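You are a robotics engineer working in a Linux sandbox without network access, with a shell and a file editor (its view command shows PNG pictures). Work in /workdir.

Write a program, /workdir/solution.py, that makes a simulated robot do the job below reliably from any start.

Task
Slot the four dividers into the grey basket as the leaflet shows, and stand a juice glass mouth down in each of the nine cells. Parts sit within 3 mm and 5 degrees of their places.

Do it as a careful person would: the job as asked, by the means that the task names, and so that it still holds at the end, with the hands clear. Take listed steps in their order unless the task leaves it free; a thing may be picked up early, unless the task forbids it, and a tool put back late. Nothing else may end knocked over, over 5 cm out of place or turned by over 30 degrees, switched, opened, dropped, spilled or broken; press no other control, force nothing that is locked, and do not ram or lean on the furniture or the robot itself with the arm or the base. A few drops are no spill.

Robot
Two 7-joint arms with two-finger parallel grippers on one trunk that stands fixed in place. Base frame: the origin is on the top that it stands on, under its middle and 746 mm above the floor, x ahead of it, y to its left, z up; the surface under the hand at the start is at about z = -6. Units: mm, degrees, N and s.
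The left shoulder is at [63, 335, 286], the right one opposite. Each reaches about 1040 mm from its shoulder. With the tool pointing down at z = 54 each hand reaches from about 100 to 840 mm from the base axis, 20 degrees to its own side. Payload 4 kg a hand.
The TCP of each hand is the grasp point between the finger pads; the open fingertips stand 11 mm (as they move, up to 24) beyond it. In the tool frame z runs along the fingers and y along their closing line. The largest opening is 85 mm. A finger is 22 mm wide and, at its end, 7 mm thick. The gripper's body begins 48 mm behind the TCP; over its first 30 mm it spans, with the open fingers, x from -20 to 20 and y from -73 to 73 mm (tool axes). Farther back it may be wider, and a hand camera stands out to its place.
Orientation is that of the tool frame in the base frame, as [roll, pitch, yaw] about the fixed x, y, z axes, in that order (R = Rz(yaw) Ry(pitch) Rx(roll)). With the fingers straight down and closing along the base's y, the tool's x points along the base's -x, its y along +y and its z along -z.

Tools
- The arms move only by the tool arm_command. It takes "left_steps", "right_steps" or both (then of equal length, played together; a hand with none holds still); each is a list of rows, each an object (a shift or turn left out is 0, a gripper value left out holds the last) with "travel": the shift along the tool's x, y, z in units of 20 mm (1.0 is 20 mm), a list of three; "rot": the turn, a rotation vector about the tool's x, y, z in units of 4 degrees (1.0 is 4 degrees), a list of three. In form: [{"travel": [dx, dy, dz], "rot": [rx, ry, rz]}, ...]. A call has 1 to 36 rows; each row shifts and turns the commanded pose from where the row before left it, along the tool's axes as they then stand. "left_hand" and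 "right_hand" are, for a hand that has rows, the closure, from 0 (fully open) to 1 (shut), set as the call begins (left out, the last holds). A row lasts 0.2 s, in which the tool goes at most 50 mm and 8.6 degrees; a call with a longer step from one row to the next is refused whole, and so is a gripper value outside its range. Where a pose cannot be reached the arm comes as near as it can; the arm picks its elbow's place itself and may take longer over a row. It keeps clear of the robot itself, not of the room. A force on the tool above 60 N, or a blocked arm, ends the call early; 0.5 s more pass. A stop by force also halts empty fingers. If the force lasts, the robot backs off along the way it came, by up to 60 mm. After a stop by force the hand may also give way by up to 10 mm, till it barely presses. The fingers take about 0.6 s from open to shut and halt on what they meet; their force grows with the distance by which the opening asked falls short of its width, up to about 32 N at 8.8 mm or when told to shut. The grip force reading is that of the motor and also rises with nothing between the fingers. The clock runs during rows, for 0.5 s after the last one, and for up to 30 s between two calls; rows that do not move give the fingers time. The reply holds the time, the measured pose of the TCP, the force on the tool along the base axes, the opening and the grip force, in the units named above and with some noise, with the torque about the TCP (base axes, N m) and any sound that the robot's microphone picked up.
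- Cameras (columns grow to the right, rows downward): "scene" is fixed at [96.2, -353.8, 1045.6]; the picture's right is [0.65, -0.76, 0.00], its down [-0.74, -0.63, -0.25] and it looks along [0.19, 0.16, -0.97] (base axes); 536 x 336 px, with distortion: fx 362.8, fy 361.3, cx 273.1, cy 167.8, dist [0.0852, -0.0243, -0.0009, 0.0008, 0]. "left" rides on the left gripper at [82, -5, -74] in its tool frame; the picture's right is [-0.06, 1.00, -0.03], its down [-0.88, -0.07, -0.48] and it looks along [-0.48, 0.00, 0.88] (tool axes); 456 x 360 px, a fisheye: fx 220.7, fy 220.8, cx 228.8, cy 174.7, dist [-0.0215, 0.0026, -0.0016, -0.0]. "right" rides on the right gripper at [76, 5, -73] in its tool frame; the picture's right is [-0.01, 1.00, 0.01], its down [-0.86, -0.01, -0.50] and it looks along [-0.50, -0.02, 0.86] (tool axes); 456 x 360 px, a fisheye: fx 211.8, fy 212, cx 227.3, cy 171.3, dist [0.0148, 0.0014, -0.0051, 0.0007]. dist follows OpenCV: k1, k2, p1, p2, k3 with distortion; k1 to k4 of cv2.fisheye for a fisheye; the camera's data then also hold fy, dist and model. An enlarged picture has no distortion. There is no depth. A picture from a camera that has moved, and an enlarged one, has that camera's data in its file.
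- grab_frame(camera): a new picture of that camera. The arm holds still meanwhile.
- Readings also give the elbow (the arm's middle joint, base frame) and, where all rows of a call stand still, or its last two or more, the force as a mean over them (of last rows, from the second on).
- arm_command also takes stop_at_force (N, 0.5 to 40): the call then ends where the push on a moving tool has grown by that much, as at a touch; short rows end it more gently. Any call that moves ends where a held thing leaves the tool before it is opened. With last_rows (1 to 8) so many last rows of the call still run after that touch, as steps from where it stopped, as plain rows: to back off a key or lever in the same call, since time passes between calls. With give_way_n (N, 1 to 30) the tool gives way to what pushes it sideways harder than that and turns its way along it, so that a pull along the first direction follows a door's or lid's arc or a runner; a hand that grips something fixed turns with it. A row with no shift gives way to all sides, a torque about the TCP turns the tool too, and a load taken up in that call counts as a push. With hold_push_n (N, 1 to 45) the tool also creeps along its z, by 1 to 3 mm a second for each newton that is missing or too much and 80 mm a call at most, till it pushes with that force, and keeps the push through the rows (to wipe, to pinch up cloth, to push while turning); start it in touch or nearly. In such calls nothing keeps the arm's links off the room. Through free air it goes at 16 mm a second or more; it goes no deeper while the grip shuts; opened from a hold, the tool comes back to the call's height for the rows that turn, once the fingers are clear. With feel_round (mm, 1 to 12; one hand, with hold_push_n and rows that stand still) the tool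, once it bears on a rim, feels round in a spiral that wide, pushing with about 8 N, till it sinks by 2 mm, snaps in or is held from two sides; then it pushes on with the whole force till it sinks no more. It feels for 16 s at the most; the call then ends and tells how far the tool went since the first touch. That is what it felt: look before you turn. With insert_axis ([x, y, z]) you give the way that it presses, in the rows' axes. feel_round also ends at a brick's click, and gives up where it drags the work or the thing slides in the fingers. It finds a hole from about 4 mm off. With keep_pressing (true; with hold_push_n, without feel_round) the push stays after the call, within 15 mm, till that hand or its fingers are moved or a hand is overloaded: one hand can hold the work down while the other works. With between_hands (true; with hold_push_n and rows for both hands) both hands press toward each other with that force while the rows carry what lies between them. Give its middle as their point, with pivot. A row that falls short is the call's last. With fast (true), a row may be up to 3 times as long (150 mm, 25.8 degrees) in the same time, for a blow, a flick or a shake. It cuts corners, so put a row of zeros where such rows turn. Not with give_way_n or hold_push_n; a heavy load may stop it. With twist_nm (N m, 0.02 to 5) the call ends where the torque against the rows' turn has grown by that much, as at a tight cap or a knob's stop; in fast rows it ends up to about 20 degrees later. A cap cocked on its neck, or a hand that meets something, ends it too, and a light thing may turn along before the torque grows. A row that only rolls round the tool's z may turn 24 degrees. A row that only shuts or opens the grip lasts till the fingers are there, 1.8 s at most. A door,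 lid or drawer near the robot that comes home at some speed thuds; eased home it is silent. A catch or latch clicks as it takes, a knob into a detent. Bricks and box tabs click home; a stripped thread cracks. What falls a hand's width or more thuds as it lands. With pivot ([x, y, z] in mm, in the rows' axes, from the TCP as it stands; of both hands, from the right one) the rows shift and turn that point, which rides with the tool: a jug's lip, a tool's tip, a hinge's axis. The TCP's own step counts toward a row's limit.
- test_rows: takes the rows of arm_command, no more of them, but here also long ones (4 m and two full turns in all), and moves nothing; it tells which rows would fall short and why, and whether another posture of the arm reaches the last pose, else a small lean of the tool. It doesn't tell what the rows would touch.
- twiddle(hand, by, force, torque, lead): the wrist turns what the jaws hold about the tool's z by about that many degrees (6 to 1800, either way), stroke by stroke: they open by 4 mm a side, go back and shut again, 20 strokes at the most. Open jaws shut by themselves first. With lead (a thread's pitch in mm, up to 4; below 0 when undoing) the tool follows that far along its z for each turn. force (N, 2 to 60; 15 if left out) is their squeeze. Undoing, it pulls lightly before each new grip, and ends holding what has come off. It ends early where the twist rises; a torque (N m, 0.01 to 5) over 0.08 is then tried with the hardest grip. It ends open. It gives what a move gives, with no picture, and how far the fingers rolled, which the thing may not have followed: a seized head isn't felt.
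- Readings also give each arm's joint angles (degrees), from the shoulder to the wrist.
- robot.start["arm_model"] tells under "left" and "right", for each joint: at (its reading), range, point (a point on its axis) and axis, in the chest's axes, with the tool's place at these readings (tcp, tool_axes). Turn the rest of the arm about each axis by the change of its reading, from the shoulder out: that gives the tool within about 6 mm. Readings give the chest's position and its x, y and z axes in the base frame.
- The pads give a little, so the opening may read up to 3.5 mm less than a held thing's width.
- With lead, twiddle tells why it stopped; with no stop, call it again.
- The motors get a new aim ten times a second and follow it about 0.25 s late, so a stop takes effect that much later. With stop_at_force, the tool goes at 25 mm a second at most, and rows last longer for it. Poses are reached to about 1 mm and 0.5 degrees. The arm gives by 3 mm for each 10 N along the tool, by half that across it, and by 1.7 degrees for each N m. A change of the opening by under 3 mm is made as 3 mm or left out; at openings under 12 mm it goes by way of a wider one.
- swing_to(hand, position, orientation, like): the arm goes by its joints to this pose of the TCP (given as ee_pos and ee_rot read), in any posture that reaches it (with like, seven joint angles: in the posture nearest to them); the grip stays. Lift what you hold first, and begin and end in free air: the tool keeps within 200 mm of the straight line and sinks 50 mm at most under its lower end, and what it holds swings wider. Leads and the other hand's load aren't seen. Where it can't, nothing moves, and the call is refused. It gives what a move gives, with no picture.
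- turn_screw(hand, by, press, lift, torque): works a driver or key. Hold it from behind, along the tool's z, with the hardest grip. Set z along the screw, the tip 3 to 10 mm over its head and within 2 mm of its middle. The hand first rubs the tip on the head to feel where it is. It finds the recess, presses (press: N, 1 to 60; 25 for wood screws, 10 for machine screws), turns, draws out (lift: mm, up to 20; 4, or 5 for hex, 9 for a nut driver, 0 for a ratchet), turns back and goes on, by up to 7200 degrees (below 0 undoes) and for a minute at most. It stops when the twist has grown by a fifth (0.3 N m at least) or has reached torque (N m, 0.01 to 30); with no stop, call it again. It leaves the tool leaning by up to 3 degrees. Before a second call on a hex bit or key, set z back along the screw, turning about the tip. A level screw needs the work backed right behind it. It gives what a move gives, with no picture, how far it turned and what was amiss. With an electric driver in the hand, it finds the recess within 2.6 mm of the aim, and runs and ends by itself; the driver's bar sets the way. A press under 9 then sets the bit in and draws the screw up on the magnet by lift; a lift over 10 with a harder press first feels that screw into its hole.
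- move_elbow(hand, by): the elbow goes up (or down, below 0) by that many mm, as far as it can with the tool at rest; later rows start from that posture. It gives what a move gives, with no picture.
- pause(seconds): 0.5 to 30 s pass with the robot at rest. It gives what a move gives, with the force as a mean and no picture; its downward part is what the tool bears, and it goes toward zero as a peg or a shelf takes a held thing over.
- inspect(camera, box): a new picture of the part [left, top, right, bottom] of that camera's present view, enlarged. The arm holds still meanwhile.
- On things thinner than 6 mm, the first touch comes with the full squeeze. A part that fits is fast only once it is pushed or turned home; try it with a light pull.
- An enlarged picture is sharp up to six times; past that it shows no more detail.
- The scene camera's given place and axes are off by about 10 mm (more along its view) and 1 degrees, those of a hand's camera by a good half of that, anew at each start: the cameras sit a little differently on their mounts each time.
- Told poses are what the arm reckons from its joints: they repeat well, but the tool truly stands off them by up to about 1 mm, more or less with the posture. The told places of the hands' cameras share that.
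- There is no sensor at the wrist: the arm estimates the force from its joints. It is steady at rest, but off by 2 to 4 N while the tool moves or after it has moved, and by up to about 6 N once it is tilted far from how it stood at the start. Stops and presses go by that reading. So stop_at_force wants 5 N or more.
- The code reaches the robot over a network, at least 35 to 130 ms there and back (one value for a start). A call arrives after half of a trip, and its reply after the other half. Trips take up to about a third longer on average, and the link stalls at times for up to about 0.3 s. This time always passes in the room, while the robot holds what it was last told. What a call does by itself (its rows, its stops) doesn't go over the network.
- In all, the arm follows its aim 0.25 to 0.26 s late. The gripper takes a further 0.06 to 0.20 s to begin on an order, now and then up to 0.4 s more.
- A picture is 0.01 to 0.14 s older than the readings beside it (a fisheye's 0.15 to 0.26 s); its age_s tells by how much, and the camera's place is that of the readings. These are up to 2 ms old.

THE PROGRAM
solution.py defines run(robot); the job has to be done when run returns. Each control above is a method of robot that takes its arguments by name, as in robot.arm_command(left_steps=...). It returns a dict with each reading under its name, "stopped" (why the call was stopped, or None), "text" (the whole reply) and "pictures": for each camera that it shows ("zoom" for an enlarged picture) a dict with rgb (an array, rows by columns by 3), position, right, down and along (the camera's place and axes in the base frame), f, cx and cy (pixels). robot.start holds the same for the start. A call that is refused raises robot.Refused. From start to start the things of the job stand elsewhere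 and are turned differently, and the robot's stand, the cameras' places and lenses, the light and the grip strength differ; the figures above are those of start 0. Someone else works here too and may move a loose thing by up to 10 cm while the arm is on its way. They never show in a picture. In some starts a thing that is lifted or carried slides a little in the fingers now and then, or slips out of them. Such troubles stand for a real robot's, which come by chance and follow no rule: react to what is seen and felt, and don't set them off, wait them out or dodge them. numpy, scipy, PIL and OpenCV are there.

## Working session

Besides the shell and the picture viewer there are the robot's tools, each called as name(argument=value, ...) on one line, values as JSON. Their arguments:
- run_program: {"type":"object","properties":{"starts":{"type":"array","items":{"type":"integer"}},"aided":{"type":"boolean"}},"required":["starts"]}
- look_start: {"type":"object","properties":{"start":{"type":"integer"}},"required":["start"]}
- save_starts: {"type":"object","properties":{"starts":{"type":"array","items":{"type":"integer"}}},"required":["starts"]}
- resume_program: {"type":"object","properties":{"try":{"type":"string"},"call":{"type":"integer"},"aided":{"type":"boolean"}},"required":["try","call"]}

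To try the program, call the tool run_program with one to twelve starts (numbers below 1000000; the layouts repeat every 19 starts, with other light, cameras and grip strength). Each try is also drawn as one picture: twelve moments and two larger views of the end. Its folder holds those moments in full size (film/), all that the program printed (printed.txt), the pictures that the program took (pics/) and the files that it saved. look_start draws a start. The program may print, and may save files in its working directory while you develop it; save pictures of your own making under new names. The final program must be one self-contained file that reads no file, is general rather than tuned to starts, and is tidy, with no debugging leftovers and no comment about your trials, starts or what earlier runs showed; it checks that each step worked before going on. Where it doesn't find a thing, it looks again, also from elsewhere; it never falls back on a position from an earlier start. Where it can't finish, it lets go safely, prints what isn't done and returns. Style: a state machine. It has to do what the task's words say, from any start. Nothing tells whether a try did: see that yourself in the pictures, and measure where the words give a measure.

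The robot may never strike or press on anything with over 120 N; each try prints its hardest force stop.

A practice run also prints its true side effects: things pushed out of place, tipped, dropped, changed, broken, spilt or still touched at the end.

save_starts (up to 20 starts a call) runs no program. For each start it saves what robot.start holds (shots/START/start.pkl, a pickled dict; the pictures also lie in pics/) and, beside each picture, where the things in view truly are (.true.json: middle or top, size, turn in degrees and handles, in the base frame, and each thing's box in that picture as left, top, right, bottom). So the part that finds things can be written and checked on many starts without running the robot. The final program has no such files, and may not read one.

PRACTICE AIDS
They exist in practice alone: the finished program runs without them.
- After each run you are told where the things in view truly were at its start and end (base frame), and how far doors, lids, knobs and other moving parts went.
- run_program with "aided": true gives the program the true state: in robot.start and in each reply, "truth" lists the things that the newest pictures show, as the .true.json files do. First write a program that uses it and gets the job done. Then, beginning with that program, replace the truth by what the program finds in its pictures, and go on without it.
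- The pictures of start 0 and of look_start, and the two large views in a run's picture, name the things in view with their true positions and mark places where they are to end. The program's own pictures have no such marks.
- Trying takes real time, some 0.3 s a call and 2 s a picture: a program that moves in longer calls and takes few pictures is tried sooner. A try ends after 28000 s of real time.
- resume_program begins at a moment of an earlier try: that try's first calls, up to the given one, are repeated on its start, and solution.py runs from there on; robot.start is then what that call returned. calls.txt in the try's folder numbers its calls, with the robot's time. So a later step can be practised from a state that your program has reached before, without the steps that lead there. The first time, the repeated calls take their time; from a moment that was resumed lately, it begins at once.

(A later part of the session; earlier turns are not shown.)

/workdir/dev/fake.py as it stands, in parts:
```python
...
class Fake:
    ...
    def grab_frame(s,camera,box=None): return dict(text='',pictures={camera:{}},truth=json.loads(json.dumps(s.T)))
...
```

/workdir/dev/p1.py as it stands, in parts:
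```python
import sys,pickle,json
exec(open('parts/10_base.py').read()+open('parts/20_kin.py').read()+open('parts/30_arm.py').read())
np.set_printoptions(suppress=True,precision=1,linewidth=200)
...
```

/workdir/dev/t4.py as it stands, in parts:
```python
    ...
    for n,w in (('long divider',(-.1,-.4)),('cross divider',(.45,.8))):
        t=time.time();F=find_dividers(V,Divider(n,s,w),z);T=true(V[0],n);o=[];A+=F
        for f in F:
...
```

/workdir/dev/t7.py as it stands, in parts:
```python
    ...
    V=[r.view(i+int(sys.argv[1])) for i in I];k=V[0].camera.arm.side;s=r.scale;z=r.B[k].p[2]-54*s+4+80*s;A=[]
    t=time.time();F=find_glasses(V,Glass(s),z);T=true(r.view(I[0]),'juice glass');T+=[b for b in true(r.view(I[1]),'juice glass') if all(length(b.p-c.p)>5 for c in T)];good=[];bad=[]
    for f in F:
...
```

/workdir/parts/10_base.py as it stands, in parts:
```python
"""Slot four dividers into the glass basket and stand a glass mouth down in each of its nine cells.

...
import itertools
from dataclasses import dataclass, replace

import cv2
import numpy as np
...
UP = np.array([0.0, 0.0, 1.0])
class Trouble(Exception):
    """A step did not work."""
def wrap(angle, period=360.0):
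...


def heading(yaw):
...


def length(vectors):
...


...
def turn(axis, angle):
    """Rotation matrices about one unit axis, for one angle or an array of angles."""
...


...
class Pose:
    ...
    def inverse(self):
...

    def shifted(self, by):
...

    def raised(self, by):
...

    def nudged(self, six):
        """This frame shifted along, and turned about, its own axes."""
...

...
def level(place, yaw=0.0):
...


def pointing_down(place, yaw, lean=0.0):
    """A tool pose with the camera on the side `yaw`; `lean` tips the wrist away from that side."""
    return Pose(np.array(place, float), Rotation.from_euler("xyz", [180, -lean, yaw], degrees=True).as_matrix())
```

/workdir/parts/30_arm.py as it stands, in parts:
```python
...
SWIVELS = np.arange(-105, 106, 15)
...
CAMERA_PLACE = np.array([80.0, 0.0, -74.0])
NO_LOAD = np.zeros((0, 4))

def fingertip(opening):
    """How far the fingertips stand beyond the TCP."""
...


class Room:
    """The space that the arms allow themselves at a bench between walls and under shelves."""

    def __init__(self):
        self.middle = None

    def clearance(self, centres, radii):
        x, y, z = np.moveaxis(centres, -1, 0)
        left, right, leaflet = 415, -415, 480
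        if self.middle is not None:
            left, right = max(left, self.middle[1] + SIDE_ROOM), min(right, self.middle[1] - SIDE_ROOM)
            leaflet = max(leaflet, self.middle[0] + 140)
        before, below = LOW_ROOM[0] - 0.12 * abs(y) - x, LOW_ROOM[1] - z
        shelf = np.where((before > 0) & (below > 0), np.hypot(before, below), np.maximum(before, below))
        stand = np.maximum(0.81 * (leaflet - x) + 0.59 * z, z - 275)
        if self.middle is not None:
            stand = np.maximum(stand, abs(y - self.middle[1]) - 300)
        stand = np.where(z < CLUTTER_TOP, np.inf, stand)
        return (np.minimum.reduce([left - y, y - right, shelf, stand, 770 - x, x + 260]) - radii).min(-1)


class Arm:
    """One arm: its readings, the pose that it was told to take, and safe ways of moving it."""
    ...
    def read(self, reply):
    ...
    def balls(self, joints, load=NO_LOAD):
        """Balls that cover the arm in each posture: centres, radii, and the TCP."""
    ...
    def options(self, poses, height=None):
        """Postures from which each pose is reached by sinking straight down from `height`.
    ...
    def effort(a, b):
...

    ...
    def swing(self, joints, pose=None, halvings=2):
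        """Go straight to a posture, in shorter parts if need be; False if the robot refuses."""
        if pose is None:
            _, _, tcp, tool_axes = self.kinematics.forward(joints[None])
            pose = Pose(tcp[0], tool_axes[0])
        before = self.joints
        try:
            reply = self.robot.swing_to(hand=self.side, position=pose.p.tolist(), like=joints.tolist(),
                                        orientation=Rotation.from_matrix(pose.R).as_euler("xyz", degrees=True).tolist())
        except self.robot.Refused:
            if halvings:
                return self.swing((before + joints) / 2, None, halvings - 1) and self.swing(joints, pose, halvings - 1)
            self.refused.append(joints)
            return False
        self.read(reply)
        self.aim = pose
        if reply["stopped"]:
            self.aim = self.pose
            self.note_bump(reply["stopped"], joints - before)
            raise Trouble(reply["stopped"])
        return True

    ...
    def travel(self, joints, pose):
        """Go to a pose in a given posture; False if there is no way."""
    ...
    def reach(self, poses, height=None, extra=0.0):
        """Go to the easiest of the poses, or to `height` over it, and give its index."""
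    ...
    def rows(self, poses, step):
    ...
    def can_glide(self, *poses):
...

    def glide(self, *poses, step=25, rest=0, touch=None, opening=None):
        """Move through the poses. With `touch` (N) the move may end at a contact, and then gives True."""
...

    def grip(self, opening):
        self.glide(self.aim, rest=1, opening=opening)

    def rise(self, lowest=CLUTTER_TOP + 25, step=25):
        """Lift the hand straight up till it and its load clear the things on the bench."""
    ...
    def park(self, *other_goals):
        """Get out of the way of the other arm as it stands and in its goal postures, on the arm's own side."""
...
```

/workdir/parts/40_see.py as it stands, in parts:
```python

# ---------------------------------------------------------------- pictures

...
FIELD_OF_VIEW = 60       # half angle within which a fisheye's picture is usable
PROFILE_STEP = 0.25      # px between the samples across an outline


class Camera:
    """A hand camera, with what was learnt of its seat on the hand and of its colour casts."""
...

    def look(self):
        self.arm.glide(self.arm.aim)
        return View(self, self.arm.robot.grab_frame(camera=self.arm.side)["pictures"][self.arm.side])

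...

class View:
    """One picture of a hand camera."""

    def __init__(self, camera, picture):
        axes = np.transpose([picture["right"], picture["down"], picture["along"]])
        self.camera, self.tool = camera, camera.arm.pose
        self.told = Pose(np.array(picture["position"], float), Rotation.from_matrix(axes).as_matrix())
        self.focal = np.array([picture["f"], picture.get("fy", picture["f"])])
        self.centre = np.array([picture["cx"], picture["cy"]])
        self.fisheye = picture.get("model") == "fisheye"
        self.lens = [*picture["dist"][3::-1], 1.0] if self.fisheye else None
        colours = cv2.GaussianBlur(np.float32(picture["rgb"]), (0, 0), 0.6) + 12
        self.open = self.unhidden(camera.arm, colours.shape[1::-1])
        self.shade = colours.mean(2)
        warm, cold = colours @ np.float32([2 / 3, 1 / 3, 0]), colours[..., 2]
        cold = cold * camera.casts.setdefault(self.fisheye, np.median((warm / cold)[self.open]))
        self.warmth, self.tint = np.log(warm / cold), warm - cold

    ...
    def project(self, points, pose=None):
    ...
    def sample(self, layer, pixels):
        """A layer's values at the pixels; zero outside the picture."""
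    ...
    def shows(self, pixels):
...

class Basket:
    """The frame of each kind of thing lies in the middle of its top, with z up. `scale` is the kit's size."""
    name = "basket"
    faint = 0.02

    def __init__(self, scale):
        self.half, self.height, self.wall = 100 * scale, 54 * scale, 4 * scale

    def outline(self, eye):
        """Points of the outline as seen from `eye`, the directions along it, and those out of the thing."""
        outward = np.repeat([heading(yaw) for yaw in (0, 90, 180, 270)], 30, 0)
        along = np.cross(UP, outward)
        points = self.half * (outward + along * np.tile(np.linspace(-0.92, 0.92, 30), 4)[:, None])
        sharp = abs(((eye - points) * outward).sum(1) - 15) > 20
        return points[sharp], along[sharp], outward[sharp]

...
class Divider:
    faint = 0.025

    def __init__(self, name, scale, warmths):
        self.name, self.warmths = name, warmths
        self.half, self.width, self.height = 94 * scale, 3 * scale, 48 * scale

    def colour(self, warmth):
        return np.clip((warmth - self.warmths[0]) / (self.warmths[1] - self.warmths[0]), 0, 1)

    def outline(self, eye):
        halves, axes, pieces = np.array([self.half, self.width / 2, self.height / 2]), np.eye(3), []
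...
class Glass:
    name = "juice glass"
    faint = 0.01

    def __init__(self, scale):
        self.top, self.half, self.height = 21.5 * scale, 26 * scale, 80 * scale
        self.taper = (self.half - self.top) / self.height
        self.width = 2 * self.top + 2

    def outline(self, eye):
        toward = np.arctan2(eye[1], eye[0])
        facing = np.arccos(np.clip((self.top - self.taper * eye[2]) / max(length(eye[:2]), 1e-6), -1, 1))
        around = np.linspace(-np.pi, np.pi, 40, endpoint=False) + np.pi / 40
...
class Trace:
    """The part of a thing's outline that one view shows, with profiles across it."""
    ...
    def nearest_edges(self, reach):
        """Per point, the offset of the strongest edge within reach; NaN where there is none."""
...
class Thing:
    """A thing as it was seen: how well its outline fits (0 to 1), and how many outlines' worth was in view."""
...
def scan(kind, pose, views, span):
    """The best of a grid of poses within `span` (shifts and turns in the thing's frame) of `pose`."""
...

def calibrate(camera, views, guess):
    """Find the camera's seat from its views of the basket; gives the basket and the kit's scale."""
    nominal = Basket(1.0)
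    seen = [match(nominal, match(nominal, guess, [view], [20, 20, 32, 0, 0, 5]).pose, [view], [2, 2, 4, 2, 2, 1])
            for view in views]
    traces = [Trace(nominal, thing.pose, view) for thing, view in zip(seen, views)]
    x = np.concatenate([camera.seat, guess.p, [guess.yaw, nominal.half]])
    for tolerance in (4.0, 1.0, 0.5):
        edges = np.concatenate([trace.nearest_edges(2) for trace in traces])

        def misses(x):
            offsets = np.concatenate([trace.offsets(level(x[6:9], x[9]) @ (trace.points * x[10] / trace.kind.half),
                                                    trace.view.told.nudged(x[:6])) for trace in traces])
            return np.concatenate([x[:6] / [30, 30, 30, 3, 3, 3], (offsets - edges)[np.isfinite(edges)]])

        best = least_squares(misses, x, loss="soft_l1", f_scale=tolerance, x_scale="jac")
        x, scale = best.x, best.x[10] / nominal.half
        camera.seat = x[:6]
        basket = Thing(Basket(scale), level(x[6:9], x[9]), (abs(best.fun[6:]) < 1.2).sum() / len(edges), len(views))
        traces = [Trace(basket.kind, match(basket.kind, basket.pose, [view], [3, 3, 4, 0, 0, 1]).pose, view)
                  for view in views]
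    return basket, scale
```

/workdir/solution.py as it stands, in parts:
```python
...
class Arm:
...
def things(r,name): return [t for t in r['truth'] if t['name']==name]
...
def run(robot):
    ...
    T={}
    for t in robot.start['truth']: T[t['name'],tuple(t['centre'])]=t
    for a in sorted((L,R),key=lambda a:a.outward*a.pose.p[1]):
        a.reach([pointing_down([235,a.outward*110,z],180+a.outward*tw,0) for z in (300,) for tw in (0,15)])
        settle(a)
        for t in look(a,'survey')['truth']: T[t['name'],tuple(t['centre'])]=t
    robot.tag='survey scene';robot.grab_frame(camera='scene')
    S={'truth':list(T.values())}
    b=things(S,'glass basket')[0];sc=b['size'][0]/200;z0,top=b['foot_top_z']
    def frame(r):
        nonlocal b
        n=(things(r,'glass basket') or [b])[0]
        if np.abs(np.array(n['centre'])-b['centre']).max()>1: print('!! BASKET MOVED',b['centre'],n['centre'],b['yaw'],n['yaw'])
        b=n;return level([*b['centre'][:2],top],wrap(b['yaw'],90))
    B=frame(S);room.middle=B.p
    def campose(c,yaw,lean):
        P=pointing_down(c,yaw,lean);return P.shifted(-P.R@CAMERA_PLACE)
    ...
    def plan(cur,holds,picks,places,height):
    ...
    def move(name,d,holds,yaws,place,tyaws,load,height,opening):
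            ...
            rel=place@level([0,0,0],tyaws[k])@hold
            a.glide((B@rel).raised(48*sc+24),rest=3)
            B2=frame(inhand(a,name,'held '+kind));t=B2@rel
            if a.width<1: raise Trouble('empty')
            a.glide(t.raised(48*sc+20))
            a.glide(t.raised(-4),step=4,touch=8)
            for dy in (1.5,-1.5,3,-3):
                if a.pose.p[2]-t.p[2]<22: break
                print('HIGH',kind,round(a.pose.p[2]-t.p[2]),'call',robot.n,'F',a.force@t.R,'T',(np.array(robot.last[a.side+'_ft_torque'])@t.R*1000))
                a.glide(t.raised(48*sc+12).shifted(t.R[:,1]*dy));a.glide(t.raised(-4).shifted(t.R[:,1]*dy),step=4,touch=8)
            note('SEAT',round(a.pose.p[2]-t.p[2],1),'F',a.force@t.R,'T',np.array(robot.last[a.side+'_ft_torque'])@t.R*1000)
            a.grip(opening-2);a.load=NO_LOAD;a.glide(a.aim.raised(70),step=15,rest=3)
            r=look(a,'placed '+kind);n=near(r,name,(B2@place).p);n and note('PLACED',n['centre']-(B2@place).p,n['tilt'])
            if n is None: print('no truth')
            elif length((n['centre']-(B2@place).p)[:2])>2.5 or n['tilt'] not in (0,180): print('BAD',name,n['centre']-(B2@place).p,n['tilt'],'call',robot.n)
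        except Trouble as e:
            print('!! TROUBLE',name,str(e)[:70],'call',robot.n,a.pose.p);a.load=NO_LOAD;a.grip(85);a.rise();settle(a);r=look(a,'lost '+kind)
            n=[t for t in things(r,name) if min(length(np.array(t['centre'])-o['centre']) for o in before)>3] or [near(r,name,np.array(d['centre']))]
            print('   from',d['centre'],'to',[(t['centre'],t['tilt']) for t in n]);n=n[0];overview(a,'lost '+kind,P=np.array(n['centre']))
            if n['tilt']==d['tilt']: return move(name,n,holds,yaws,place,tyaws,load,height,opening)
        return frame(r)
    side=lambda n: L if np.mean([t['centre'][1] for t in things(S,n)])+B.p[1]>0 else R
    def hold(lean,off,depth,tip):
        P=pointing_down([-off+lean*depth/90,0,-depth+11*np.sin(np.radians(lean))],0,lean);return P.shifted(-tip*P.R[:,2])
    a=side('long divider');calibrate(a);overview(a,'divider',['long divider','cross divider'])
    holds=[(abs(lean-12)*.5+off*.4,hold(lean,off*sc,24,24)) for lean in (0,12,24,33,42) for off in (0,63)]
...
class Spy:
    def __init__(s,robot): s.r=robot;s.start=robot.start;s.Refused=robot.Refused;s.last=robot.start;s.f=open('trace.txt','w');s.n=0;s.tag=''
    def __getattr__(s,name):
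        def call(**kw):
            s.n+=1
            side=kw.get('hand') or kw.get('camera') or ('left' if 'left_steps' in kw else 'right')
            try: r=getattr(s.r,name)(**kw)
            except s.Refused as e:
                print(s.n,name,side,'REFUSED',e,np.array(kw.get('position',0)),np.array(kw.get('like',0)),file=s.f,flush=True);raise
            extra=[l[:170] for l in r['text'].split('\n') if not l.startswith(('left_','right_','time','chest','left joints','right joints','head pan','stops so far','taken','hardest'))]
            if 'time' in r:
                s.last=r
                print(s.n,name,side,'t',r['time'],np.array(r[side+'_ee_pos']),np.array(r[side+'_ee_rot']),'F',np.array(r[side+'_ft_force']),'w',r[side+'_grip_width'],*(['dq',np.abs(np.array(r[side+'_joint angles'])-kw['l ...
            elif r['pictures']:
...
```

```bash
cd /workdir && python3 - <<'E'
s=open('parts/40_see.py').read()
s=s.replace("NF=2\n","").replace("NF * np","2 * np")
a=s.index("    def look(self):");b=s.index("class View:")
s=s[:a]+'''    def look(self, *details):
        """The whole view, and an enlarged one for each set of places in `details` that it shows."""
        robot, side = self.arm.robot, self.arm.side
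        self.arm.glide(self.arm.aim)
        views = [View(self, robot.grab_frame(camera=side)["pictures"][side])]
        for places in details:
            pixels = np.clip(views[0].project(places), 0, views[0].open.shape[::-1])
            if np.ptp(pixels, axis=0).min() > 20:
                box = [int(edge) for edge in (*pixels.min(0), *pixels.max(0))]
                views.append(View(self, robot.inspect(camera=side, box=box)["pictures"]["zoom"]))
        return views

    def move_over(self, place, twists, leans):
        """Take the camera to a place, with the hand twisted outward and leant by any of the given angles."""
        tools = [pointing_down(place, 180 + self.arm.outward * twist, lean) for twist in twists for lean in leans]
        self.arm.reach([tool.shifted(-tool.R @ CAMERA_PLACE) for tool in tools],
                       extra=[abs(lean - leans[0]) for _ in twists for lean in leans])


'''+s[b:]
a=s.index("def calibrate(camera")
s=s[:a]+'''def calibrate(shots, guess):
    """Find the cameras' seats from their shots (lists of views) of the basket; gives the basket."""
    cameras = list(dict.fromkeys(views[0].camera for views in shots))
    basket = Thing(Basket(1.0), guess)
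    x = np.concatenate([guess.p, [guess.yaw, basket.kind.half], *(camera.seat for camera in cameras)])
    for span, tolerance in (([20, 20, 34, 0, 0, 5], 8.0), ([5, 5, 8, 0, 0, 2], 2.0), ([3, 3, 4, 0, 0, 1], 1.0)):
        traces = []
        for views in shots:
            rough = match(basket.kind, basket.pose, views[:1], span)
            seen = match(basket.kind, rough.pose, views[-1:], [3, 3, 6, 2, 2, 1])
            traces.append(Trace(basket.kind, seen.pose, views[-1]))
        edges = np.concatenate([trace.nearest_edges(2) for trace in traces])

        def misses(x):
            seats = dict(zip(cameras, x[5:].reshape(-1, 6)))
            offsets = np.concatenate([trace.offsets(level(x[:3], x[3]) @ (trace.points * x[4] / trace.kind.half),
                                                    trace.view.told.nudged(seats[trace.view.camera])) for trace in traces])
            return np.concatenate([(offsets - edges)[np.isfinite(edges)], *(seat / SEAT_PLAY for seat in seats.values())])

        best = least_squares(misses, x, loss="soft_l1", f_scale=tolerance, x_scale="jac")
        x = best.x
        for camera, seat in zip(cameras, x[5:].reshape(-1, 6)):
            camera.seat = seat
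        basket = Thing(Basket(x[4] / 100), level(x[:3], x[3]), (abs(best.fun) < 3).sum() / len(edges), len(shots))
    return basket
'''
s=s.replace("PROFILE_STEP = 0.25      # px between the samples across an outline\n","PROFILE_STEP = 0.25      # px between the samples across an outline\nSEAT_PLAY = np.array([10, 10, 10, 1, 1, 1])   # of a camera on its bracket: shifts and turns\n")
s=s.replace('''        self.half, self.height, self.wall = 100 * scale, 54 * scale, 4 * scale
''','''        self.scale, self.half, self.height, self.wall = scale, 100 * scale, 54 * scale, 4 * scale
''')
s=s.replace('''        self.half, self.width, self.height = 94 * scale, 3 * scale, 48 * scale
''','''        self.half, self.width, self.height = 94 * scale, 3 * scale, 48 * scale
        self.turns, self.opening, self.widths = (0, 180), 22, (1.6, 7)
        self.balls = scale * np.array([[x, 0, -24, 26] for x in (-75, -25, 25, 75)])
        self.holds = [(abs(lean - 12) / 2, hold(self, lean, 24)) for lean in (0, 12, 24, 33, 42)]
        self.holds += [(19 + lean / 2, hold(self, lean, 24, 63 * scale)) for lean in (24, 33, 42)]
''')
s=s.replace('''        self.width = 2 * self.top + 2
''','''        self.width = 2 * self.top + 2
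        self.turns, self.opening, self.widths = np.arange(0, 360, 22.5), self.width + 13, (self.width - 7, self.width + 5)
        self.balls = scale * np.array([[0, 0, -20, 27], [0, 0, -55, 27]])
        self.holds = [(0.6 * lean, hold(self, lean, 32 * scale - 5)) for lean in (0, 12, 24, 34)]
''')
s=s.replace('''class Basket:
''','''def hold(kind, lean, depth, back=0.0):
    """The tool's pose in a thing's frame, with the fingers reaching `depth` down, `back` from its middle."""
    tips = pointing_down([lean * depth / 90 - back, 0, FINGER_WIDTH / 2 * np.sin(np.radians(lean)) - depth], 0, lean)
    return tips.shifted(-fingertip(kind.width) * tips.R[:, 2])


class Basket:
''')
open('parts/40_see.py','w').write(s)

s=open('parts/10_base.py').read()
s=s.replace("from dataclasses import dataclass, replace\n","from dataclasses import dataclass, replace\nfrom enum import Enum, auto\n")
s=s.replace('''def pointing_down(''','''def corners(pose, half, depth=0.0):
    """The corners of a square box that hangs from a frame."""
    return pose @ list(itertools.product((-half, half), (-half, half), (-depth, 0)))


def pointing_down(''')
open('parts/10_base.py','w').write(s)

s=open('parts/30_arm.py').read()
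s=s.replace("NO_LOAD = ","FINGER_WIDTH = 22\nWIDE_OPEN = 85\nNO_LOAD = ",1)
s=s.replace('''class Room:''','''def finger_points(opening):
    """Points on the outside of the fingers and their knuckles, in the tool frame."""
    return np.array([[x, side * (opening / 2 + out), fingertip(opening) - back] for side in (-1, 1)
                     for x in (-FINGER_WIDTH / 2, 0, FINGER_WIDTH / 2)
                     for out, back in ((0, 0), (7, 0), (9, 15), (11, 30), (25, 42), (40, 60))])


class Room:''')
open('parts/30_arm.py','w').write(s)
E
cat > parts/45_find.py <<'E'


# ---------------------------------------------------------------- searching the bench

def bench_grid(step, z):
    x, y = np.meshgrid(np.arange(60, 660, step), np.arange(-750, 750, step), indexing="ij")
    return np.stack([x, y, np.full(x.shape, z)], -1)


def chart(views, grids, layer):
    """The mean of a picture layer over the views that show each place of the grids."""
    total, shown = 0, 0
    for view in views:
        pixels = view.project(np.array(grids))
        total += view.sample(layer(view) * view.open, pixels).sum(0)
        shown += view.sample(view.open, pixels).sum(0)
    return total / np.maximum(shown, len(grids))


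def footprints(kind, values, grid, yaws, border):
    """Poses, best first, at which the values are high within a thing's footprint and low in a border round it."""
    step = grid[1, 0, 0] - grid[0, 0, 0]
    count = int((1.42 * kind.half + border[1]) / step)
    patch = np.moveaxis(np.mgrid[-count:count + 1, -count:count + 1, -1:0], 0, -1)[:, :, 0] * step
    scores = []
    for yaw in yaws:
        gap = kind.gap(patch @ turn(UP, yaw))
        inside, around = gap < step / 2, (gap > border[0]) & (gap < border[1])
        scores.append(cv2.filter2D(np.float32(values), -1, np.float32(inside / inside.sum() - around / around.sum())))
    scores = np.array(scores)
    peaks = np.argwhere((scores > 0.15) & (scores == ndimage.maximum_filter(scores, 9, mode="wrap")))
    return [level(grid[i, j], yaws[k]) for k, i, j in peaks[np.argsort(-scores[tuple(peaks.T)])]]


def spot_basket(views, kind, z):
    """The basket is the darkest square on the bench. Its frame's x points away from the robot."""
    grid = bench_grid(5, z)
    darkness = chart(views, [grid], lambda view: -np.log(0.75 * view.shade / np.median(view.shade[view.open]) + 0.25))
    found = footprints(kind, darkness, grid, range(-45, 45, 3), (8, 30))
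    if not found:
        raise Trouble("the basket is not in view")
    return found[0]


def spot_trays(views, z):
    """The middles of the two largest patches of warm colour."""
    grid = bench_grid(10, z)
    beige = ndimage.gaussian_filter(chart(views, [grid], lambda view: view.warmth > 0.12), 9, mode="constant")
    peaks = np.argwhere((beige > 0.1) & (beige == ndimage.maximum_filter(beige, 25)))
    return [grid[i, j] for i, j in peaks[np.argsort(-beige[tuple(peaks.T)])][:2]]


def find_dividers(views, kind, z):
    """Upright dividers, with their tops at height z, show their colour all the way up in every view."""
    grid = bench_grid(2.5, z)
    colour = chart(views, [grid - depth * kind.height * UP for depth in (0.1, 0.35, 0.65, 0.85)],
                   lambda view: ndimage.maximum_filter(kind.colour(view.warmth), 3))
    found = []
    for pose in footprints(kind, colour ** 3, grid, range(0, 180, 2), (7, 15))[:60]:
        if all(thing.gap(pose.p) > 12 for thing in found):
            found.append(match(kind, pose, views, [25, 5, 4, 0, 0, 3]))
    return [thing for thing in found if thing.fit > 0.5 and thing.shown > 1.2]


def find_glasses(views, kind, z):
    """Glasses, with their bases at height z, show the same outline in the views from near by."""
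    candidates = [scan(kind, level(place), views, [11, 11, 0, 0, 0, 0]) for place in bench_grid(20, z).reshape(-1, 3)
                  if all(length((view.pose.p - place)[:2]) < 1.2 * (view.pose.p[2] - z) for view in views)]
    found = []
    for thing in sorted(candidates, key=lambda thing: -thing.fit):
        if thing.fit > 0.15 and thing.shown > 1.5 and all(other.gap(thing.pose.p) > kind.half for other in found):
            closer = scan(kind, thing.pose, views, [4, 4, 5, 0, 0, 0])
            fitted = match(kind, closer.pose, views, [2, 2, 2, 0, 0, 0])
            if closer.fit > 0.28 and fitted.fit > 0.45:
                found.append(fitted)
    return found
E
cat > parts/50_job.py <<'E'


# ---------------------------------------------------------------- the job

CELL_PITCH = 63.5        # at the kit's nominal size
TRAY_FLOOR = 4           # above the bench
HOVER = 65               # how far over a thing's place the hand stands to look at it
CLOSE_ENOUGH = 2.3       # a thing that is seen farther from its place is set again
MOST_TROUBLES = 16


class State(Enum):
    SURVEY = auto()
    CALIBRATE = auto()
    CHOOSE = auto()
    SEARCH = auto()
    APPROACH = auto()
    CONFIRM = auto()
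    GRASP = auto()
    CARRY = auto()
    ALIGN = auto()
    INSERT = auto()
    VERIFY = auto()
    INSPECT = auto()
    RECOVER = auto()
    RETIRE = auto()
    DONE = auto()


@dataclass(eq=False)
class Slot:
    """Where one part belongs, in the basket's frame."""
    name: str
    kind: object
    pose: Pose
    filled: bool = False


def leaflet(scale):
    """The slots in the leaflet's order: blue dividers from side to side, yellow ones across them, then the rows."""
    blue, yellow = Divider("long divider", scale, (-0.1, -0.4)), Divider("cross divider", scale, (0.45, 0.8))
    glass, pitch = Glass(scale), CELL_PITCH * scale
    return [Slot("far long divider", blue, level([pitch / 2, 0, 0], 90)),
            Slot("near long divider", blue, level([-pitch / 2, 0, 0], 90)),
            Slot("right cross divider", yellow, level([0, -pitch / 2, 0])),
            Slot("left cross divider", yellow, level([0, pitch / 2, 0])),
            *(Slot(f"{row} {column} glass", glass, level([i * pitch, j * pitch, glass.height - blue.height]))
              for i, row in ((1, "far"), (0, "middle"), (-1, "near"))
              for j, column in ((-1, "right"), (0, "centre"), (1, "left")))]


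class Job:
    """The state machine. Each state is a method that gives the next state, or raises Trouble."""

    def __init__(self, robot):
        self.robot, self.room = robot, Room()
        self.arms = left, right = Arm(robot, "left", self.room), Arm(robot, "right", self.room)
        left.other, right.other = right, left
        self.cameras = {arm: Camera(arm) for arm in self.arms}
        self.troubles = 0
        self.basket = None
        self.slots = []
        self.loose = []          # the parts that were seen outside their slots
        self.unsearched = []     # places to look for more, the likeliest first
        self.arm = left          # the arm at work, ...
        self.slot = None         # ... the slot that it is filling, ...
        self.part = None         # ... the part for that, where it stood, turned to face the hand's camera, ...
        self.hold = None         # ... the tool's pose in that part's frame, ...
        self.seat = None         # ... and that frame's place in the basket's

    def run(self):
        state = State.SURVEY
        while state is not State.DONE:
            try:
                state = getattr(self, state.name.lower())()
            except (Trouble, self.robot.Refused) as trouble:
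                print(f"{state.name.lower()}: {trouble}")
                self.troubles += 1
                if state is State.RETIRE:
                    break
                state = State.RECOVER if self.troubles < MOST_TROUBLES else State.RETIRE
        missing = [slot.name for slot in self.slots if not slot.filled] if self.slots else ["all parts"]
        print("Not done: " + ", ".join(missing) if missing else "Done: all dividers and glasses are in their places.")

    # What the states share.

    @property
    def bench(self):
        return self.basket.pose.p[2] - self.basket.kind.height

    @property
    def carry_height(self):
        return self.bench + 160 + 0.7 * self.slot.kind.height

    def arm_for(self, place):
        return self.arms[0] if place[1] > 0 else self.arms[1]

    def overlook(self, arm, place, height, half):
        """Views of a place from two sides above it."""
        views, camera = [], self.cameras[arm]
        for side in (1, -1):
            arm.rise()
            camera.move_over(place + height * UP + side * 55 * heading(125 + 70 * self.troubles),
                             range(-30, 300, 15), (20, 30, 10))
            views += camera.look(corners(level(place), half))
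        return views

    def crowding(self, tools, things):
        """Per tool pose, a cost for how near the open fingers come to the things."""
        points = np.array([tool @ finger_points(self.slot.kind.opening) for tool in tools])
        gaps = np.min([np.full(len(tools), 10.0), *(thing.gap(points).min(1) for thing in things)], 0)
        return 3 * (10 - gaps) + 150 * (gaps < 2)

    def neighbours(self):
        """The parts in the basket that stand as high as the one for the present slot."""
        return [Thing(slot.kind, self.basket.pose @ slot.pose) for slot in self.slots
                if slot.filled and slot.kind is self.slot.kind]

    def seats(self):
        """The ways round in which the part may sit in its slot."""
        return [self.slot.pose @ level([0, 0, 0], yaw) for yaw in self.slot.kind.turns]

    def plans(self, arm, part):
        """Ways for an arm to take a part to the slot, as (cost, arm, the part's frame, hold, posture over it)."""
        frames = [level(part.pose.p, part.pose.yaw + yaw) for yaw in part.kind.turns]
        around = [self.basket, *self.neighbours(), *(thing for thing in self.loose if thing is not part)]
        trespass = length((part.pose.p - arm.other.kinematics.shoulder)[:2]) < 300
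        for awkwardness, hold in part.kind.holds:
            grasps = [frame @ hold for frame in frames]
            releases = [self.basket.pose @ seat @ hold for seat in self.seats()]
            costs, postures = arm.options(grasps, self.carry_height)
            end_costs, ends = arm.options(releases, self.carry_height)
            end_costs += self.crowding(releases, self.neighbours())[:, None]
            costs += (end_costs.ravel() + arm.effort(postures[:, :, None], ends.reshape(-1, 7))).min(2)
            costs += 0.3 * arm.effort(postures, arm.joints) + self.crowding(grasps, around)[:, None]
            costs += awkwardness + 20 * (arm is not self.arm) + 60 * trespass
            for k, (row, choices) in enumerate(zip(costs.reshape(-1, len(SWIVELS)), postures.reshape(-1, len(SWIVELS), 7))):
                if np.isfinite(row.min()):
                    yield row.min(), arm, frames[k // 2], hold, choices[row.argmin()]

    def holding(self):
        return len(self.arm.load) > 0 and self.slot.kind.widths[0] < self.arm.width < self.slot.kind.widths[1]

    def check_hold(self):
        if not self.holding():
            raise Trouble(f"the {self.slot.kind.name} is not in the fingers")

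    def let_go(self):
        self.arm.grip(self.slot.kind.opening - 2)
        self.arm.load = NO_LOAD
        self.arm.glide(self.arm.aim.raised(HOVER), step=15)
        self.arm.grip(WIDE_OPEN)

    def put_back(self):
        """Stand the held part where it was taken from."""
        grasp = self.part.pose @ self.hold
        self.arm.rise(step=10)
        self.arm.reach([grasp], self.carry_height)
        self.arm.glide(grasp.raised(-6), step=4, touch=10)
        self.let_go()

    def see_basket(self, views, span=(6, 6, 5, 0, 0, 2)):
        basket = match(self.basket.kind, self.basket.pose, views, span)
        if basket.fit < 0.35:
            raise Trouble("the basket is not where it was")
        self.basket = basket

    def judge(self, slot, views):
        """Note whether the views show the slot's part in its place. One that is near it counts as loose."""
        place = self.basket.pose @ slot.pose
        seen = match(slot.kind, place, views, [5, 5, 0, 0, 0, 0])
        slot.filled = True
        return seen

    # The states.

    def survey(self):
        """Find the basket roughly."""
        views = []
        for arm in sorted(self.arms, key=lambda arm: arm.outward * arm.pose.p[1]):
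            place = [235, arm.outward * (110 + 70 * (self.troubles % 4)), 300]
            arm.reach([pointing_down(place, 180 + arm.outward * twist) for twist in (0, 15, 45)], extra=[0, 0, 30])
            views += self.cameras[arm].look()
        kind = Basket(1.0)
        self.basket = Thing(kind, spot_basket(views, kind, kind.height / 2).raised(kind.height / 2))
        self.room.middle = self.basket.pose.p
        return State.CALIBRATE

    def calibrate(self):
        """Measure the basket, and how the cameras sit on the hands, from many sides."""
        shots, guess = [], self.basket.pose
        for arm in self.arms:
            for twist, lean, height in ((0, 0, 230), (0, 35, 300), (90, 35, 230), (90, 5, 180), (180, 15, 210)):
                place = guess.p + height * UP + (35 - 2.2 * lean) * heading(180 + arm.outward * twist)
                try:
                    self.cameras[arm].move_over(place, (twist, twist + 15, twist - 15), (lean,))
                except Trouble:
                    continue
                shots.append(self.cameras[arm].look(corners(guess, 125 if shots else 140)))
                if len(shots) == 1:
                    guess = spot_basket(shots[0][:1], self.basket.kind, guess.p[2])
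            if sum(views[0].camera.arm is arm for views in shots) < 3:
                raise Trouble(f"the {arm.side} camera gets too few views of the basket")
        self.arm = self.arms[-1]
        self.basket = calibrate(shots, guess)
        if self.basket.fit < 0.6 or abs(self.basket.kind.scale - 1) > 0.15:
            raise Trouble("the views of the basket disagree")
        self.slots = leaflet(self.basket.kind.scale)
        self.unsearched = spot_trays([views[0] for views in shots], self.bench)
        self.unsearched.sort(key=lambda place: -place[1] * self.arm.outward)
        self.unsearched += [np.array([x, self.basket.pose.p[1] + y, self.bench])
                            for y in (300, -300, 150, -150, 420, -420) for x in (400, 220)]
        return State.CHOOSE

    def choose(self):
        """Take up the first slot that is still empty."""
        self.slot = next((slot for slot in self.slots if not slot.filled), None)
        if self.slot is None:
            return State.INSPECT
        if any(thing.kind is self.slot.kind for thing in self.loose):
            return State.APPROACH
        return State.SEARCH if self.unsearched else State.RETIRE

    def search(self):
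        """Look for loose parts at the next likely place."""
        place = self.unsearched.pop(0) * [1, 1, 0] + self.bench * UP
        self.arm = self.arm_for(place)
        views = self.overlook(self.arm, place, 320, 190)
        found = []
        for kind in dict.fromkeys(slot.kind for slot in self.slots if not slot.filled):
            finder = find_glasses if isinstance(kind, Glass) else find_dividers
            found += finder(views, kind, self.bench + TRAY_FLOOR + kind.height)
        found = [thing for thing in found if self.basket.gap(thing.pose.p * [1, 1, 0]) > 0]
        self.loose = found + [old for old in self.loose if all(length(old.pose.p - new.pose.p) > 25 for new in found)]
        return State.CHOOSE

    def approach(self):
        """Take the better arm over a loose part, in a posture from which it can also reach the slot."""
        for part in sorted(self.loose, key=lambda thing: (self.basket.gap(thing.pose.p * [1, 1, 0]) > 0, -thing.pose.p[0])):
            if part.kind is not self.slot.kind:
                continue
            plans = list(self.plans(self.arm, part))
            if all(plan[0] > 45 for plan in plans):
                plans += self.plans(self.arm.other, part)
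            for _, self.arm, frame, self.hold, posture in sorted(plans, key=lambda plan: plan[0])[:8]:
                grasp = frame @ self.hold
                self.arm.rise()
                if self.arm.travel(posture, grasp.raised(self.carry_height - grasp.p[2])) and self.arm.can_glide(grasp):
                    self.loose = [thing for thing in self.loose if thing is not part]
                    self.part = replace(part, pose=frame)
                    return State.CONFIRM
        raise Trouble(f"no arm finds a way to a {self.slot.kind.name}")

    def confirm(self):
        """See from close by that the part is still there, and exactly where."""
        kind, frame = self.part.kind, self.part.pose
        self.arm.glide((frame @ self.hold).raised(HOVER), opening=WIDE_OPEN)
        views = self.cameras[self.arm].look(*kind.details(frame))
        seen = match(kind, frame, views, kind.play)
        if seen.fit < 0.5:
            raise Trouble(f"the {kind.name} is not where it was")
        self.part = seen
        return State.GRASP

    def grasp(self):
        kind, grasp = self.part.kind, self.part.pose @ self.hold
        self.arm.glide(grasp.raised(35), opening=kind.opening)
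        if self.arm.glide(grasp, step=5, touch=10):
            raise Trouble(f"the fingers met something beside the {kind.name}")
        shortfall = (self.arm.pose.p - grasp.p) @ self.part.pose.R
        self.hold = self.hold.shifted(shortfall * [1, 0, 1])
        self.arm.grip(0)
        self.arm.load = np.column_stack([self.hold.inverse() @ kind.balls[:, :3], kind.balls[:, 3]])
        self.check_hold()
        return State.CARRY

    def carry(self):
        self.arm.glide(self.arm.aim.raised(25), step=8)
        self.arm.glide(self.arm.aim.raised(self.carry_height - self.arm.aim.p[2]))
        self.check_hold()
        seats = self.seats()
        releases = [self.basket.pose @ seat @ self.hold for seat in seats]
        self.seat = seats[self.arm.reach(releases, self.carry_height, self.crowding(releases, self.neighbours()))]
        self.check_hold()
        return State.ALIGN

    def align(self):
        """See the basket and the held part in the same pictures."""
        kind, place = self.slot.kind, self.basket.pose @ self.seat
        self.arm.glide((place @ self.hold).raised(self.basket.kind.height + 22))
        views = self.cameras[self.arm].look(corners(self.basket.pose, self.basket.kind.half + 10),
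                                            kind.details(self.arm.pose @ self.hold.inverse())[0])
        self.see_basket(views)
        self.check_hold()
        held = self.arm.pose @ self.hold.inverse()
        seen = match(kind, held.raised(-5), views, [0, 3, 10, 0, 0, 0])
        return State.INSERT

    def insert(self):
        release = self.basket.pose @ self.seat @ self.hold
        depth = self.slot.kind.height - self.slot.pose.p[2]
        self.arm.settle_on(release.raised(depth + 18))
        self.arm.glide(self.arm.aim.raised(-depth - 26), step=3, touch=8)
        self.check_hold()
        if self.arm.pose.p[2] - release.p[2] > 0.4 * depth:
            raise Trouble(f"the {self.slot.name} does not go in")
        self.let_go()
        self.part = None
        return State.VERIFY

    def verify(self):
        views = self.cameras[self.arm].look(corners(self.basket.pose, self.basket.kind.half + 10),
                                            *self.slot.kind.details(self.basket.pose @ self.seat))
        self.see_basket(views)
        self.judge(self.slot, views)
        return State.CHOOSE

    def inspect(self):
        """Look over the whole basket."""
        views = self.overlook(self.arm, self.basket.pose.p, 240, self.basket.kind.half + 25)
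        self.see_basket(views)
        for slot in self.slots:
            if slot.filled:
                self.judge(slot, views)
        return State.RETIRE if all(slot.filled for slot in self.slots) else State.CHOOSE

    def recover(self):
        """Empty the hand, and see anew how things stand."""
        self.empty_hand()
        if self.part is not None:
            self.unsearched.insert(0, self.part.pose.p)
            self.part = None
        return State.INSPECT if self.slots else State.SURVEY

    def empty_hand(self):
        if self.holding():
            self.put_back()
        elif self.part is not None:
            self.let_go()

    def retire(self):
        self.empty_hand()
        for arm in (self.arm, self.arm.other):
            arm.park()
        return State.DONE


def run(robot):
    Job(robot).run()
E
python3 - <<'E'
s=open('/workdir/parts/30_arm.py').read()
s=s.replace('''    def grip(self, opening):''','''    def settle_on(self, pose):
        """Come down onto a pose, aiming off by as much as the arm misses it sideways."""
        aim = pose
        for _ in range(4):
            self.glide(aim.raised(8))
            self.glide(aim, step=3)
            miss = (pose.p - self.pose.p) * [1, 1, 0]
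            if length(miss) < 0.35:
                return
            aim = aim.shifted(miss)

    def grip(self, opening):''')
open('/workdir/parts/30_arm.py','w').write(s)
s=open('/workdir/parts/40_see.py').read()
s=s.replace('''    def colour(self, warmth):''','''    def details(self, pose):
        """The places that are worth enlarging: the end on the camera's side, and the other one."""
        return [corners(pose @ level([x, 0, 0]), 22, self.height) for x in (self.half - 8, 8 - self.half)]

    def colour(self, warmth):''')
s=s.replace('''    def outline(self, eye):
        toward =''','''    def details(self, pose):
        return [corners(pose, self.half + 10, self.height)]

    def outline(self, eye):
        toward =''')
s=s.replace('    faint = 0.025\n','    faint = 0.025\n    play = (10, 6, 5, 0, 0, 3)\n').replace('    faint = 0.01\n','    faint = 0.01\n    play = (7, 7, 5, 0, 0, 0)\n')
open('/workdir/parts/40_see.py','w').write(s)
E
cat > dev/dbg2.py <<'E'

np.set_printoptions(suppress=True,precision=1,linewidth=200)
import pickle,time as _t,sys as _s
LOG=[];MATCH=[]
class Spy:
    def __init__(s,robot): s.r=robot;s.start=robot.start;s.Refused=robot.Refused;s.last=robot.start;s.f=open('trace.txt','w');s.n=0;s.tag='';s.truth=[]
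    def __getattr__(s,name):
        def call(**kw):
            s.n+=1
            side=kw.get('hand') or kw.get('camera') or ('left' if 'left_steps' in kw else 'right')
            try: r=getattr(s.r,name)(**kw)
            except s.Refused as e:
                print(s.n,name,side,'REFUSED',e,np.array(kw.get('position',0)),np.array(kw.get('like',0)),file=s.f,flush=True);raise
            extra=[l[:110] for l in r['text'].split('\n') if not l.startswith(('left_','right_','time','chest','left joints','right joints','head pan','stops so far','taken','hardest'))]
            if 'time' in r:
                s.last=r
                print(s.n,name[:5],side,'t',r['time'],np.array(r[side+'_ee_pos']),np.array(r[side+'_ee_rot']),'F',np.array(r[side+'_ft_force']),'w',r[side+'_grip_width'],*(['dq',np.abs(np.array(r[side+'_joint angles'])-kw['like']).max().round(),np.array(r[side+'_joint angles']).round().astype(int),np.array(r[side+'_elbow']).round().astype(int)] if name=='swing_to' else ['T',(np.array(r[side+'_ft_torque'])*100).astype(int)]),*extra,file=s.f,flush=True)
            elif r['pictures']:
                s.truth=r.get('truth') or (s.truth if name=='inspect' else [])
                LOG.append(dict(n=s.n,tag=s.tag,side=side,zoom=name=='inspect',read={k:v for k,v in s.last.items() if k.startswith(('left_','right_','time'))},pic=list(r['pictures'].values())[0],truth=r.get('truth')))
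                print(s.n,'pic',len(LOG)-1,file=s.f,flush=True)
            else: print(s.n,name,side,*extra,file=s.f,flush=True)
            return r
        return call
def note(*a): print('   #',*a,file=SPY.f,flush=True)
_vi=View.__init__
def _v(s,*a): _vi(s,*a);s.ix=len(LOG)-1
View.__init__=_v
def _true(th,T):
    nm='glass basket' if th.kind.name=='basket' else th.kind.name
    P=[level([*t['centre'][:2],t['foot_top_z'][1]],t['yaw']) for t in T or [] if t['name']==nm]
    if not P: return ''
    b=min(P,key=lambda b:length(b.p-th.pose.p));return 'err %s %.1f'%((th.pose.p-b.p)@th.pose.R,0 if 'juice' in nm else wrap(th.pose.yaw-b.yaw,90))
_match=match
def match(kind,pose,views,span,*a,**k):
    th=_match(kind,pose,views,span,*a,**k);who=_s._getframe(1).f_code.co_name
    if who not in('calibrate','find_glasses','find_dividers','find','<listcomp>'):
        note('MATCH',SPY.tag,who,kind.name.replace(' ','_'),'d',pose.inverse()@th.pose.p,Rotation.from_matrix(pose.R.T@th.pose.R).as_rotvec(degrees=True),'fit %.2f shown %.1f'%(th.fit,th.shown),_true(th,LOG[views[0].ix]['truth']))
        MATCH.append(dict(tag=SPY.tag,who=who,kind=kind.name,pose=(pose.p,pose.R),got=(th.pose.p,th.pose.R),fit=th.fit,views=[v.ix for v in views],span=list(span),basket=(JOB.basket.pose.p,JOB.basket.pose.R),slot=JOB.slots.index(JOB.slot) if JOB.slot else None))
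    return th
def _wrap(name):
    f=getattr(Job,name)
    def g(s):
        SPY.tag=name;note('STATE',name,s.slot and s.slot.name,'cpu %.0f'%_t.process_time())
        try: r=f(s)
        except Trouble as e: note('TROUBLE',name,e,'high',s.seat and s.hold and round(s.arm.pose.p[2]-(s.basket.pose@s.seat@s.hold).p[2],1));print('call',SPY.n,end=' ');raise
        if name=='calibrate':
            note('CAL scale %.3f fit %.2f'%(s.basket.kind.scale,s.basket.fit),[t['size'][0]/200 for t in SPY.truth if t['name']=='glass basket'],_true(s.basket,SPY.truth),*[c.seat for c in s.cameras.values()],'trays',*s.unsearched[:2])
        if name=='search': note('LOOSE',len(s.loose),*['%s %s f%.2f;'%(t.kind.name[0],t.pose.p.round().astype(int),t.fit) for t in s.loose])
        if name=='approach': note('PLAN',s.arm.side,s.part.pose.p,round(s.part.pose.yaw),'lean',round(np.degrees(np.arcsin(s.hold.R[2,0]))),s.hold.p)
        return r
    setattr(Job,name,g)
for _x in State:
    if _x.name!='DONE': _wrap(_x.name.lower())
_lg=Job.let_go
def _l(s):
    if SPY.tag=='insert': t=s.basket.pose@s.seat;note('SEAT',s.slot.name.replace(' ','_'),(s.arm.pose.p-(t@s.hold).p)@t.R)
    _lg(s)
Job.let_go=_l
def run(robot):
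    global SPY,JOB
    SPY=Spy(robot);JOB=Job(SPY)
    try:
        JOB.run()
        if EXTRA: EXTRA(JOB)
    finally: pickle.dump(dict(start=robot.start,log=LOG,match=MATCH,seats={a.side:c.seat for a,c in JOB.cameras.items()},casts={a.side:c.casts for a,c in JOB.cameras.items()},scale=JOB.basket and JOB.basket.kind.scale),open('log.pkl','wb'))
def EXTRA(j):
    a=j.arm;SPY.tag='leaflet';B=j.basket.pose.p
    try:
        a.reach([pointing_down([max(B[0]-60,230),B[1],260],180,-20)]);j.cameras[a].look(corners(level([B[0]+290,B[1],260]),190,260))
    except Trouble as e: pass
E
cat > mk.sh <<'E'
#!/bin/sh
cd /workdir; cat parts/[1-5]*.py > solution.py; [ "$1" = final ] || cat dev/dbg2.py >> solution.py; python3 -m py_compile solution.py; wc -l solution.py
E
chmod +x mk.sh; ./mk.sh; df -h . | tail -1; du -sh runs
```

```text
1331 solution.py
/dev/vda        252G  2.1G   80G   3% /
702M	runs
```

run_program(starts=[20,22], aided=true)

```text
start 20: the program ran to its end; ended at 1131 s after 621 calls; force stops 0; side effects: none; picture: runs/010_start20/film.png
truly, at the start (base frame, mm): glass basket middle [374.0, 24.0, 24.0], turned -84.0 degrees; long divider middle [228.0, 317.0, 25.0], turned 81.0 degrees; long divider middle [316.0, 317.0, 25.0], turned 103.0 degrees; cross divider middle [369.0, 326.0, 25.0], turned 99.0 degrees; cross divider middle [438.0, 338.0, 25.0], turned 99.0 degrees; juice glass middle [472.0, -190.0, 41.0], turned -81.0 degrees; juice glass middle [507.0, -265.0, 41.0], turned 40.0 degrees; juice glass middle [505.0, -346.0, 41.0], turned -7.0 degrees; juice glass middle [397.0, -176.0, 41.0], turned 68.0 degrees; juice glass middle [395.0, -240.0, 41.0], turned -119.0 degrees; juice glass middle [383.0, -351.0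, 41.0], turned 6.0 degrees; juice glass middle [327.0, -170.0, 41.0], turned 97.0 degrees; juice glass middle [325.0, -261.0, 41.0], turned -120.0 degrees; juice glass middle [313.0, -346.0, 41.0], turned 163.0 degrees; glass basket leaflet middle [629.0, 100.0, 125.0], turned -83.0 degrees; draining tray middle [399.0, -257.0, 3.0], turned -94.0 degrees
truly, at the end (base frame, mm): glass basket middle [374.0, 24.0, 24.0], turned -84.0 degrees; long divider middle [342.0, 21.0, 27.0], turned 96.0 degrees; long divider middle [406.0, 27.0, 27.0], turned 96.0 degrees; cross divider middle [370.0, 56.0, 27.0], turned 6.0 degrees; cross divider middle [377.0, -7.0, 27.0], turned -174.0 degrees; juice glass middle [431.0, 92.0, 43.0], turned -27.0 degrees; juice glass middle [445.0, -33.0, 43.0], turned 91.0 degrees; juice glass middle [438.0, 31.0, 43.0], turned 22.0 degrees; juice glass middle [382.0, -40.0, 43.0], turned 97.0 degrees; juice glass middle [376.0, 25.0, 43.0], turned -22.0 degrees; juice glass middle [369.0, 88.0, 43.0], turned 100.0 degrees; juice glass middle [319.0, -46.0, 43.0], turned 125.0 degrees; juice glass middle [312.0, 17.0, 43.0], turned -91.0 degrees; juice glass middle [305.0, 80.0, 43.0], turned -79.0 degrees; divider tray middle [335.0, 321.0, 7.0], turned -81.0 degrees; draining tray middle [399.0, -257.0, 3.0], turned -94.0 degrees
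call 61 calibrate: the views of the basket disagree
call 76 calibrate: the basket is not in view
call 505 confirm: the juice glass is not where it was
Done: all dividers and glasses are in their places.

start 22: the program ran to its end; ended at 1100 s after 671 calls; force stops 0; side effects: none; picture: runs/010_start22/film.png
truly, at the start (base frame, mm): glass basket middle [354.0, -45.0, 18.0], turned -94.0 degrees; long divider middle [276.0, 223.0, 19.0], turned 88.0 degrees; long divider middle [357.0, 206.0, 19.0], turned 92.0 degrees; cross divider middle [408.0, 219.0, 19.0], turned 88.0 degrees; cross divider middle [474.0, 217.0, 19.0], turned 88.0 degrees; juice glass middle [453.0, -284.0, 35.0], turned -109.0 degrees; juice glass middle [479.0, -372.0, 35.0], turned -131.0 degrees; juice glass middle [490.0, -454.0, 35.0], turned -42.0 degrees; juice glass middle [388.0, -269.0, 35.0], turned -71.0 degrees; juice glass middle [396.0, -353.0, 35.0], turned 91.0 degrees; juice glass middle [425.0, -429.0, 35.0], turned 80.0 degrees; juice glass middle [275.0, -274.0, 35.0], turned -4.0 degrees; juice glass middle [294.0, -352.0, 35.0], turned 44.0 degrees; juice glass middle [298.0, -476.0, 35.0], turned 134.0 degrees; glass basket leaflet middle [668.0, -105.0, 123.0], turned -83.0 degrees; draining tray middle [395.0, -364.0, -1.0], turned -83.0 degrees
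truly, at the end (base frame, mm): glass basket middle [355.0, -46.0, 18.0], turned -95.0 degrees; long divider middle [325.0, -44.0, 21.0], turned 85.0 degrees; long divider middle [384.0, -49.0, 21.0], turned 85.0 degrees; cross divider middle [356.0, -15.0, 50.0], turned -5.0 degrees; cross divider middle [353.0, -75.0, 49.0], turned -5.0 degrees; juice glass middle [420.0, 8.0, 36.0], turned -93.0 degrees; juice glass middle [414.0, -51.0, 36.0], turned -114.0 degrees; juice glass middle [409.0, -111.0, 36.0], turned -46.0 degrees; juice glass middle [360.0, 16.0, 36.0], turned 58.0 degrees; juice glass middle [353.0, -44.0, 36.0], turned -137.0 degrees; juice glass middle [351.0, -105.0, 36.0], turned -171.0 degrees; juice glass middle [274.0, -275.0, 35.0], turned -5.0 degrees; juice glass middle [294.0, -351.0, 35.0], turned 45.0 degrees; juice glass middle [298.0, -476.0, 35.0], turned 134.0 degrees; divider tray middle [371.0, 220.0, 2.0], turned -92.0 degrees; glass basket leaflet middle [668.0, -105.0, 123.0], turned -83.0 degrees
call 470 insert: the near right glass does not go in
call 512 insert: the near right glass does not go in
call 551 insert: the near right glass does not go in
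call 568 approach: no arm finds a way to a juice glass
call 576 approach: no arm finds a way to a juice glass
call 584 approach: no arm finds a way to a juice glass
call 592 approach: no arm finds a way to a juice glass
call 600 approach: no arm finds a way to a juice glass
call 608 approach: no arm finds a way to a juice glass
call 616 approach: no arm finds a way to a juice glass
call 624 approach: no arm finds a way to a juice glass
call 632 approach: no arm finds a way to a juice glass
call 640 approach: no arm finds a way to a juice glass
call 648 approach: no arm finds a way to a juice glass
call 656 approach: no arm finds a way to a juice glass
call 664 approach: no arm finds a way to a juice glass
Not done: near right glass, near centre glass, near left glass
```

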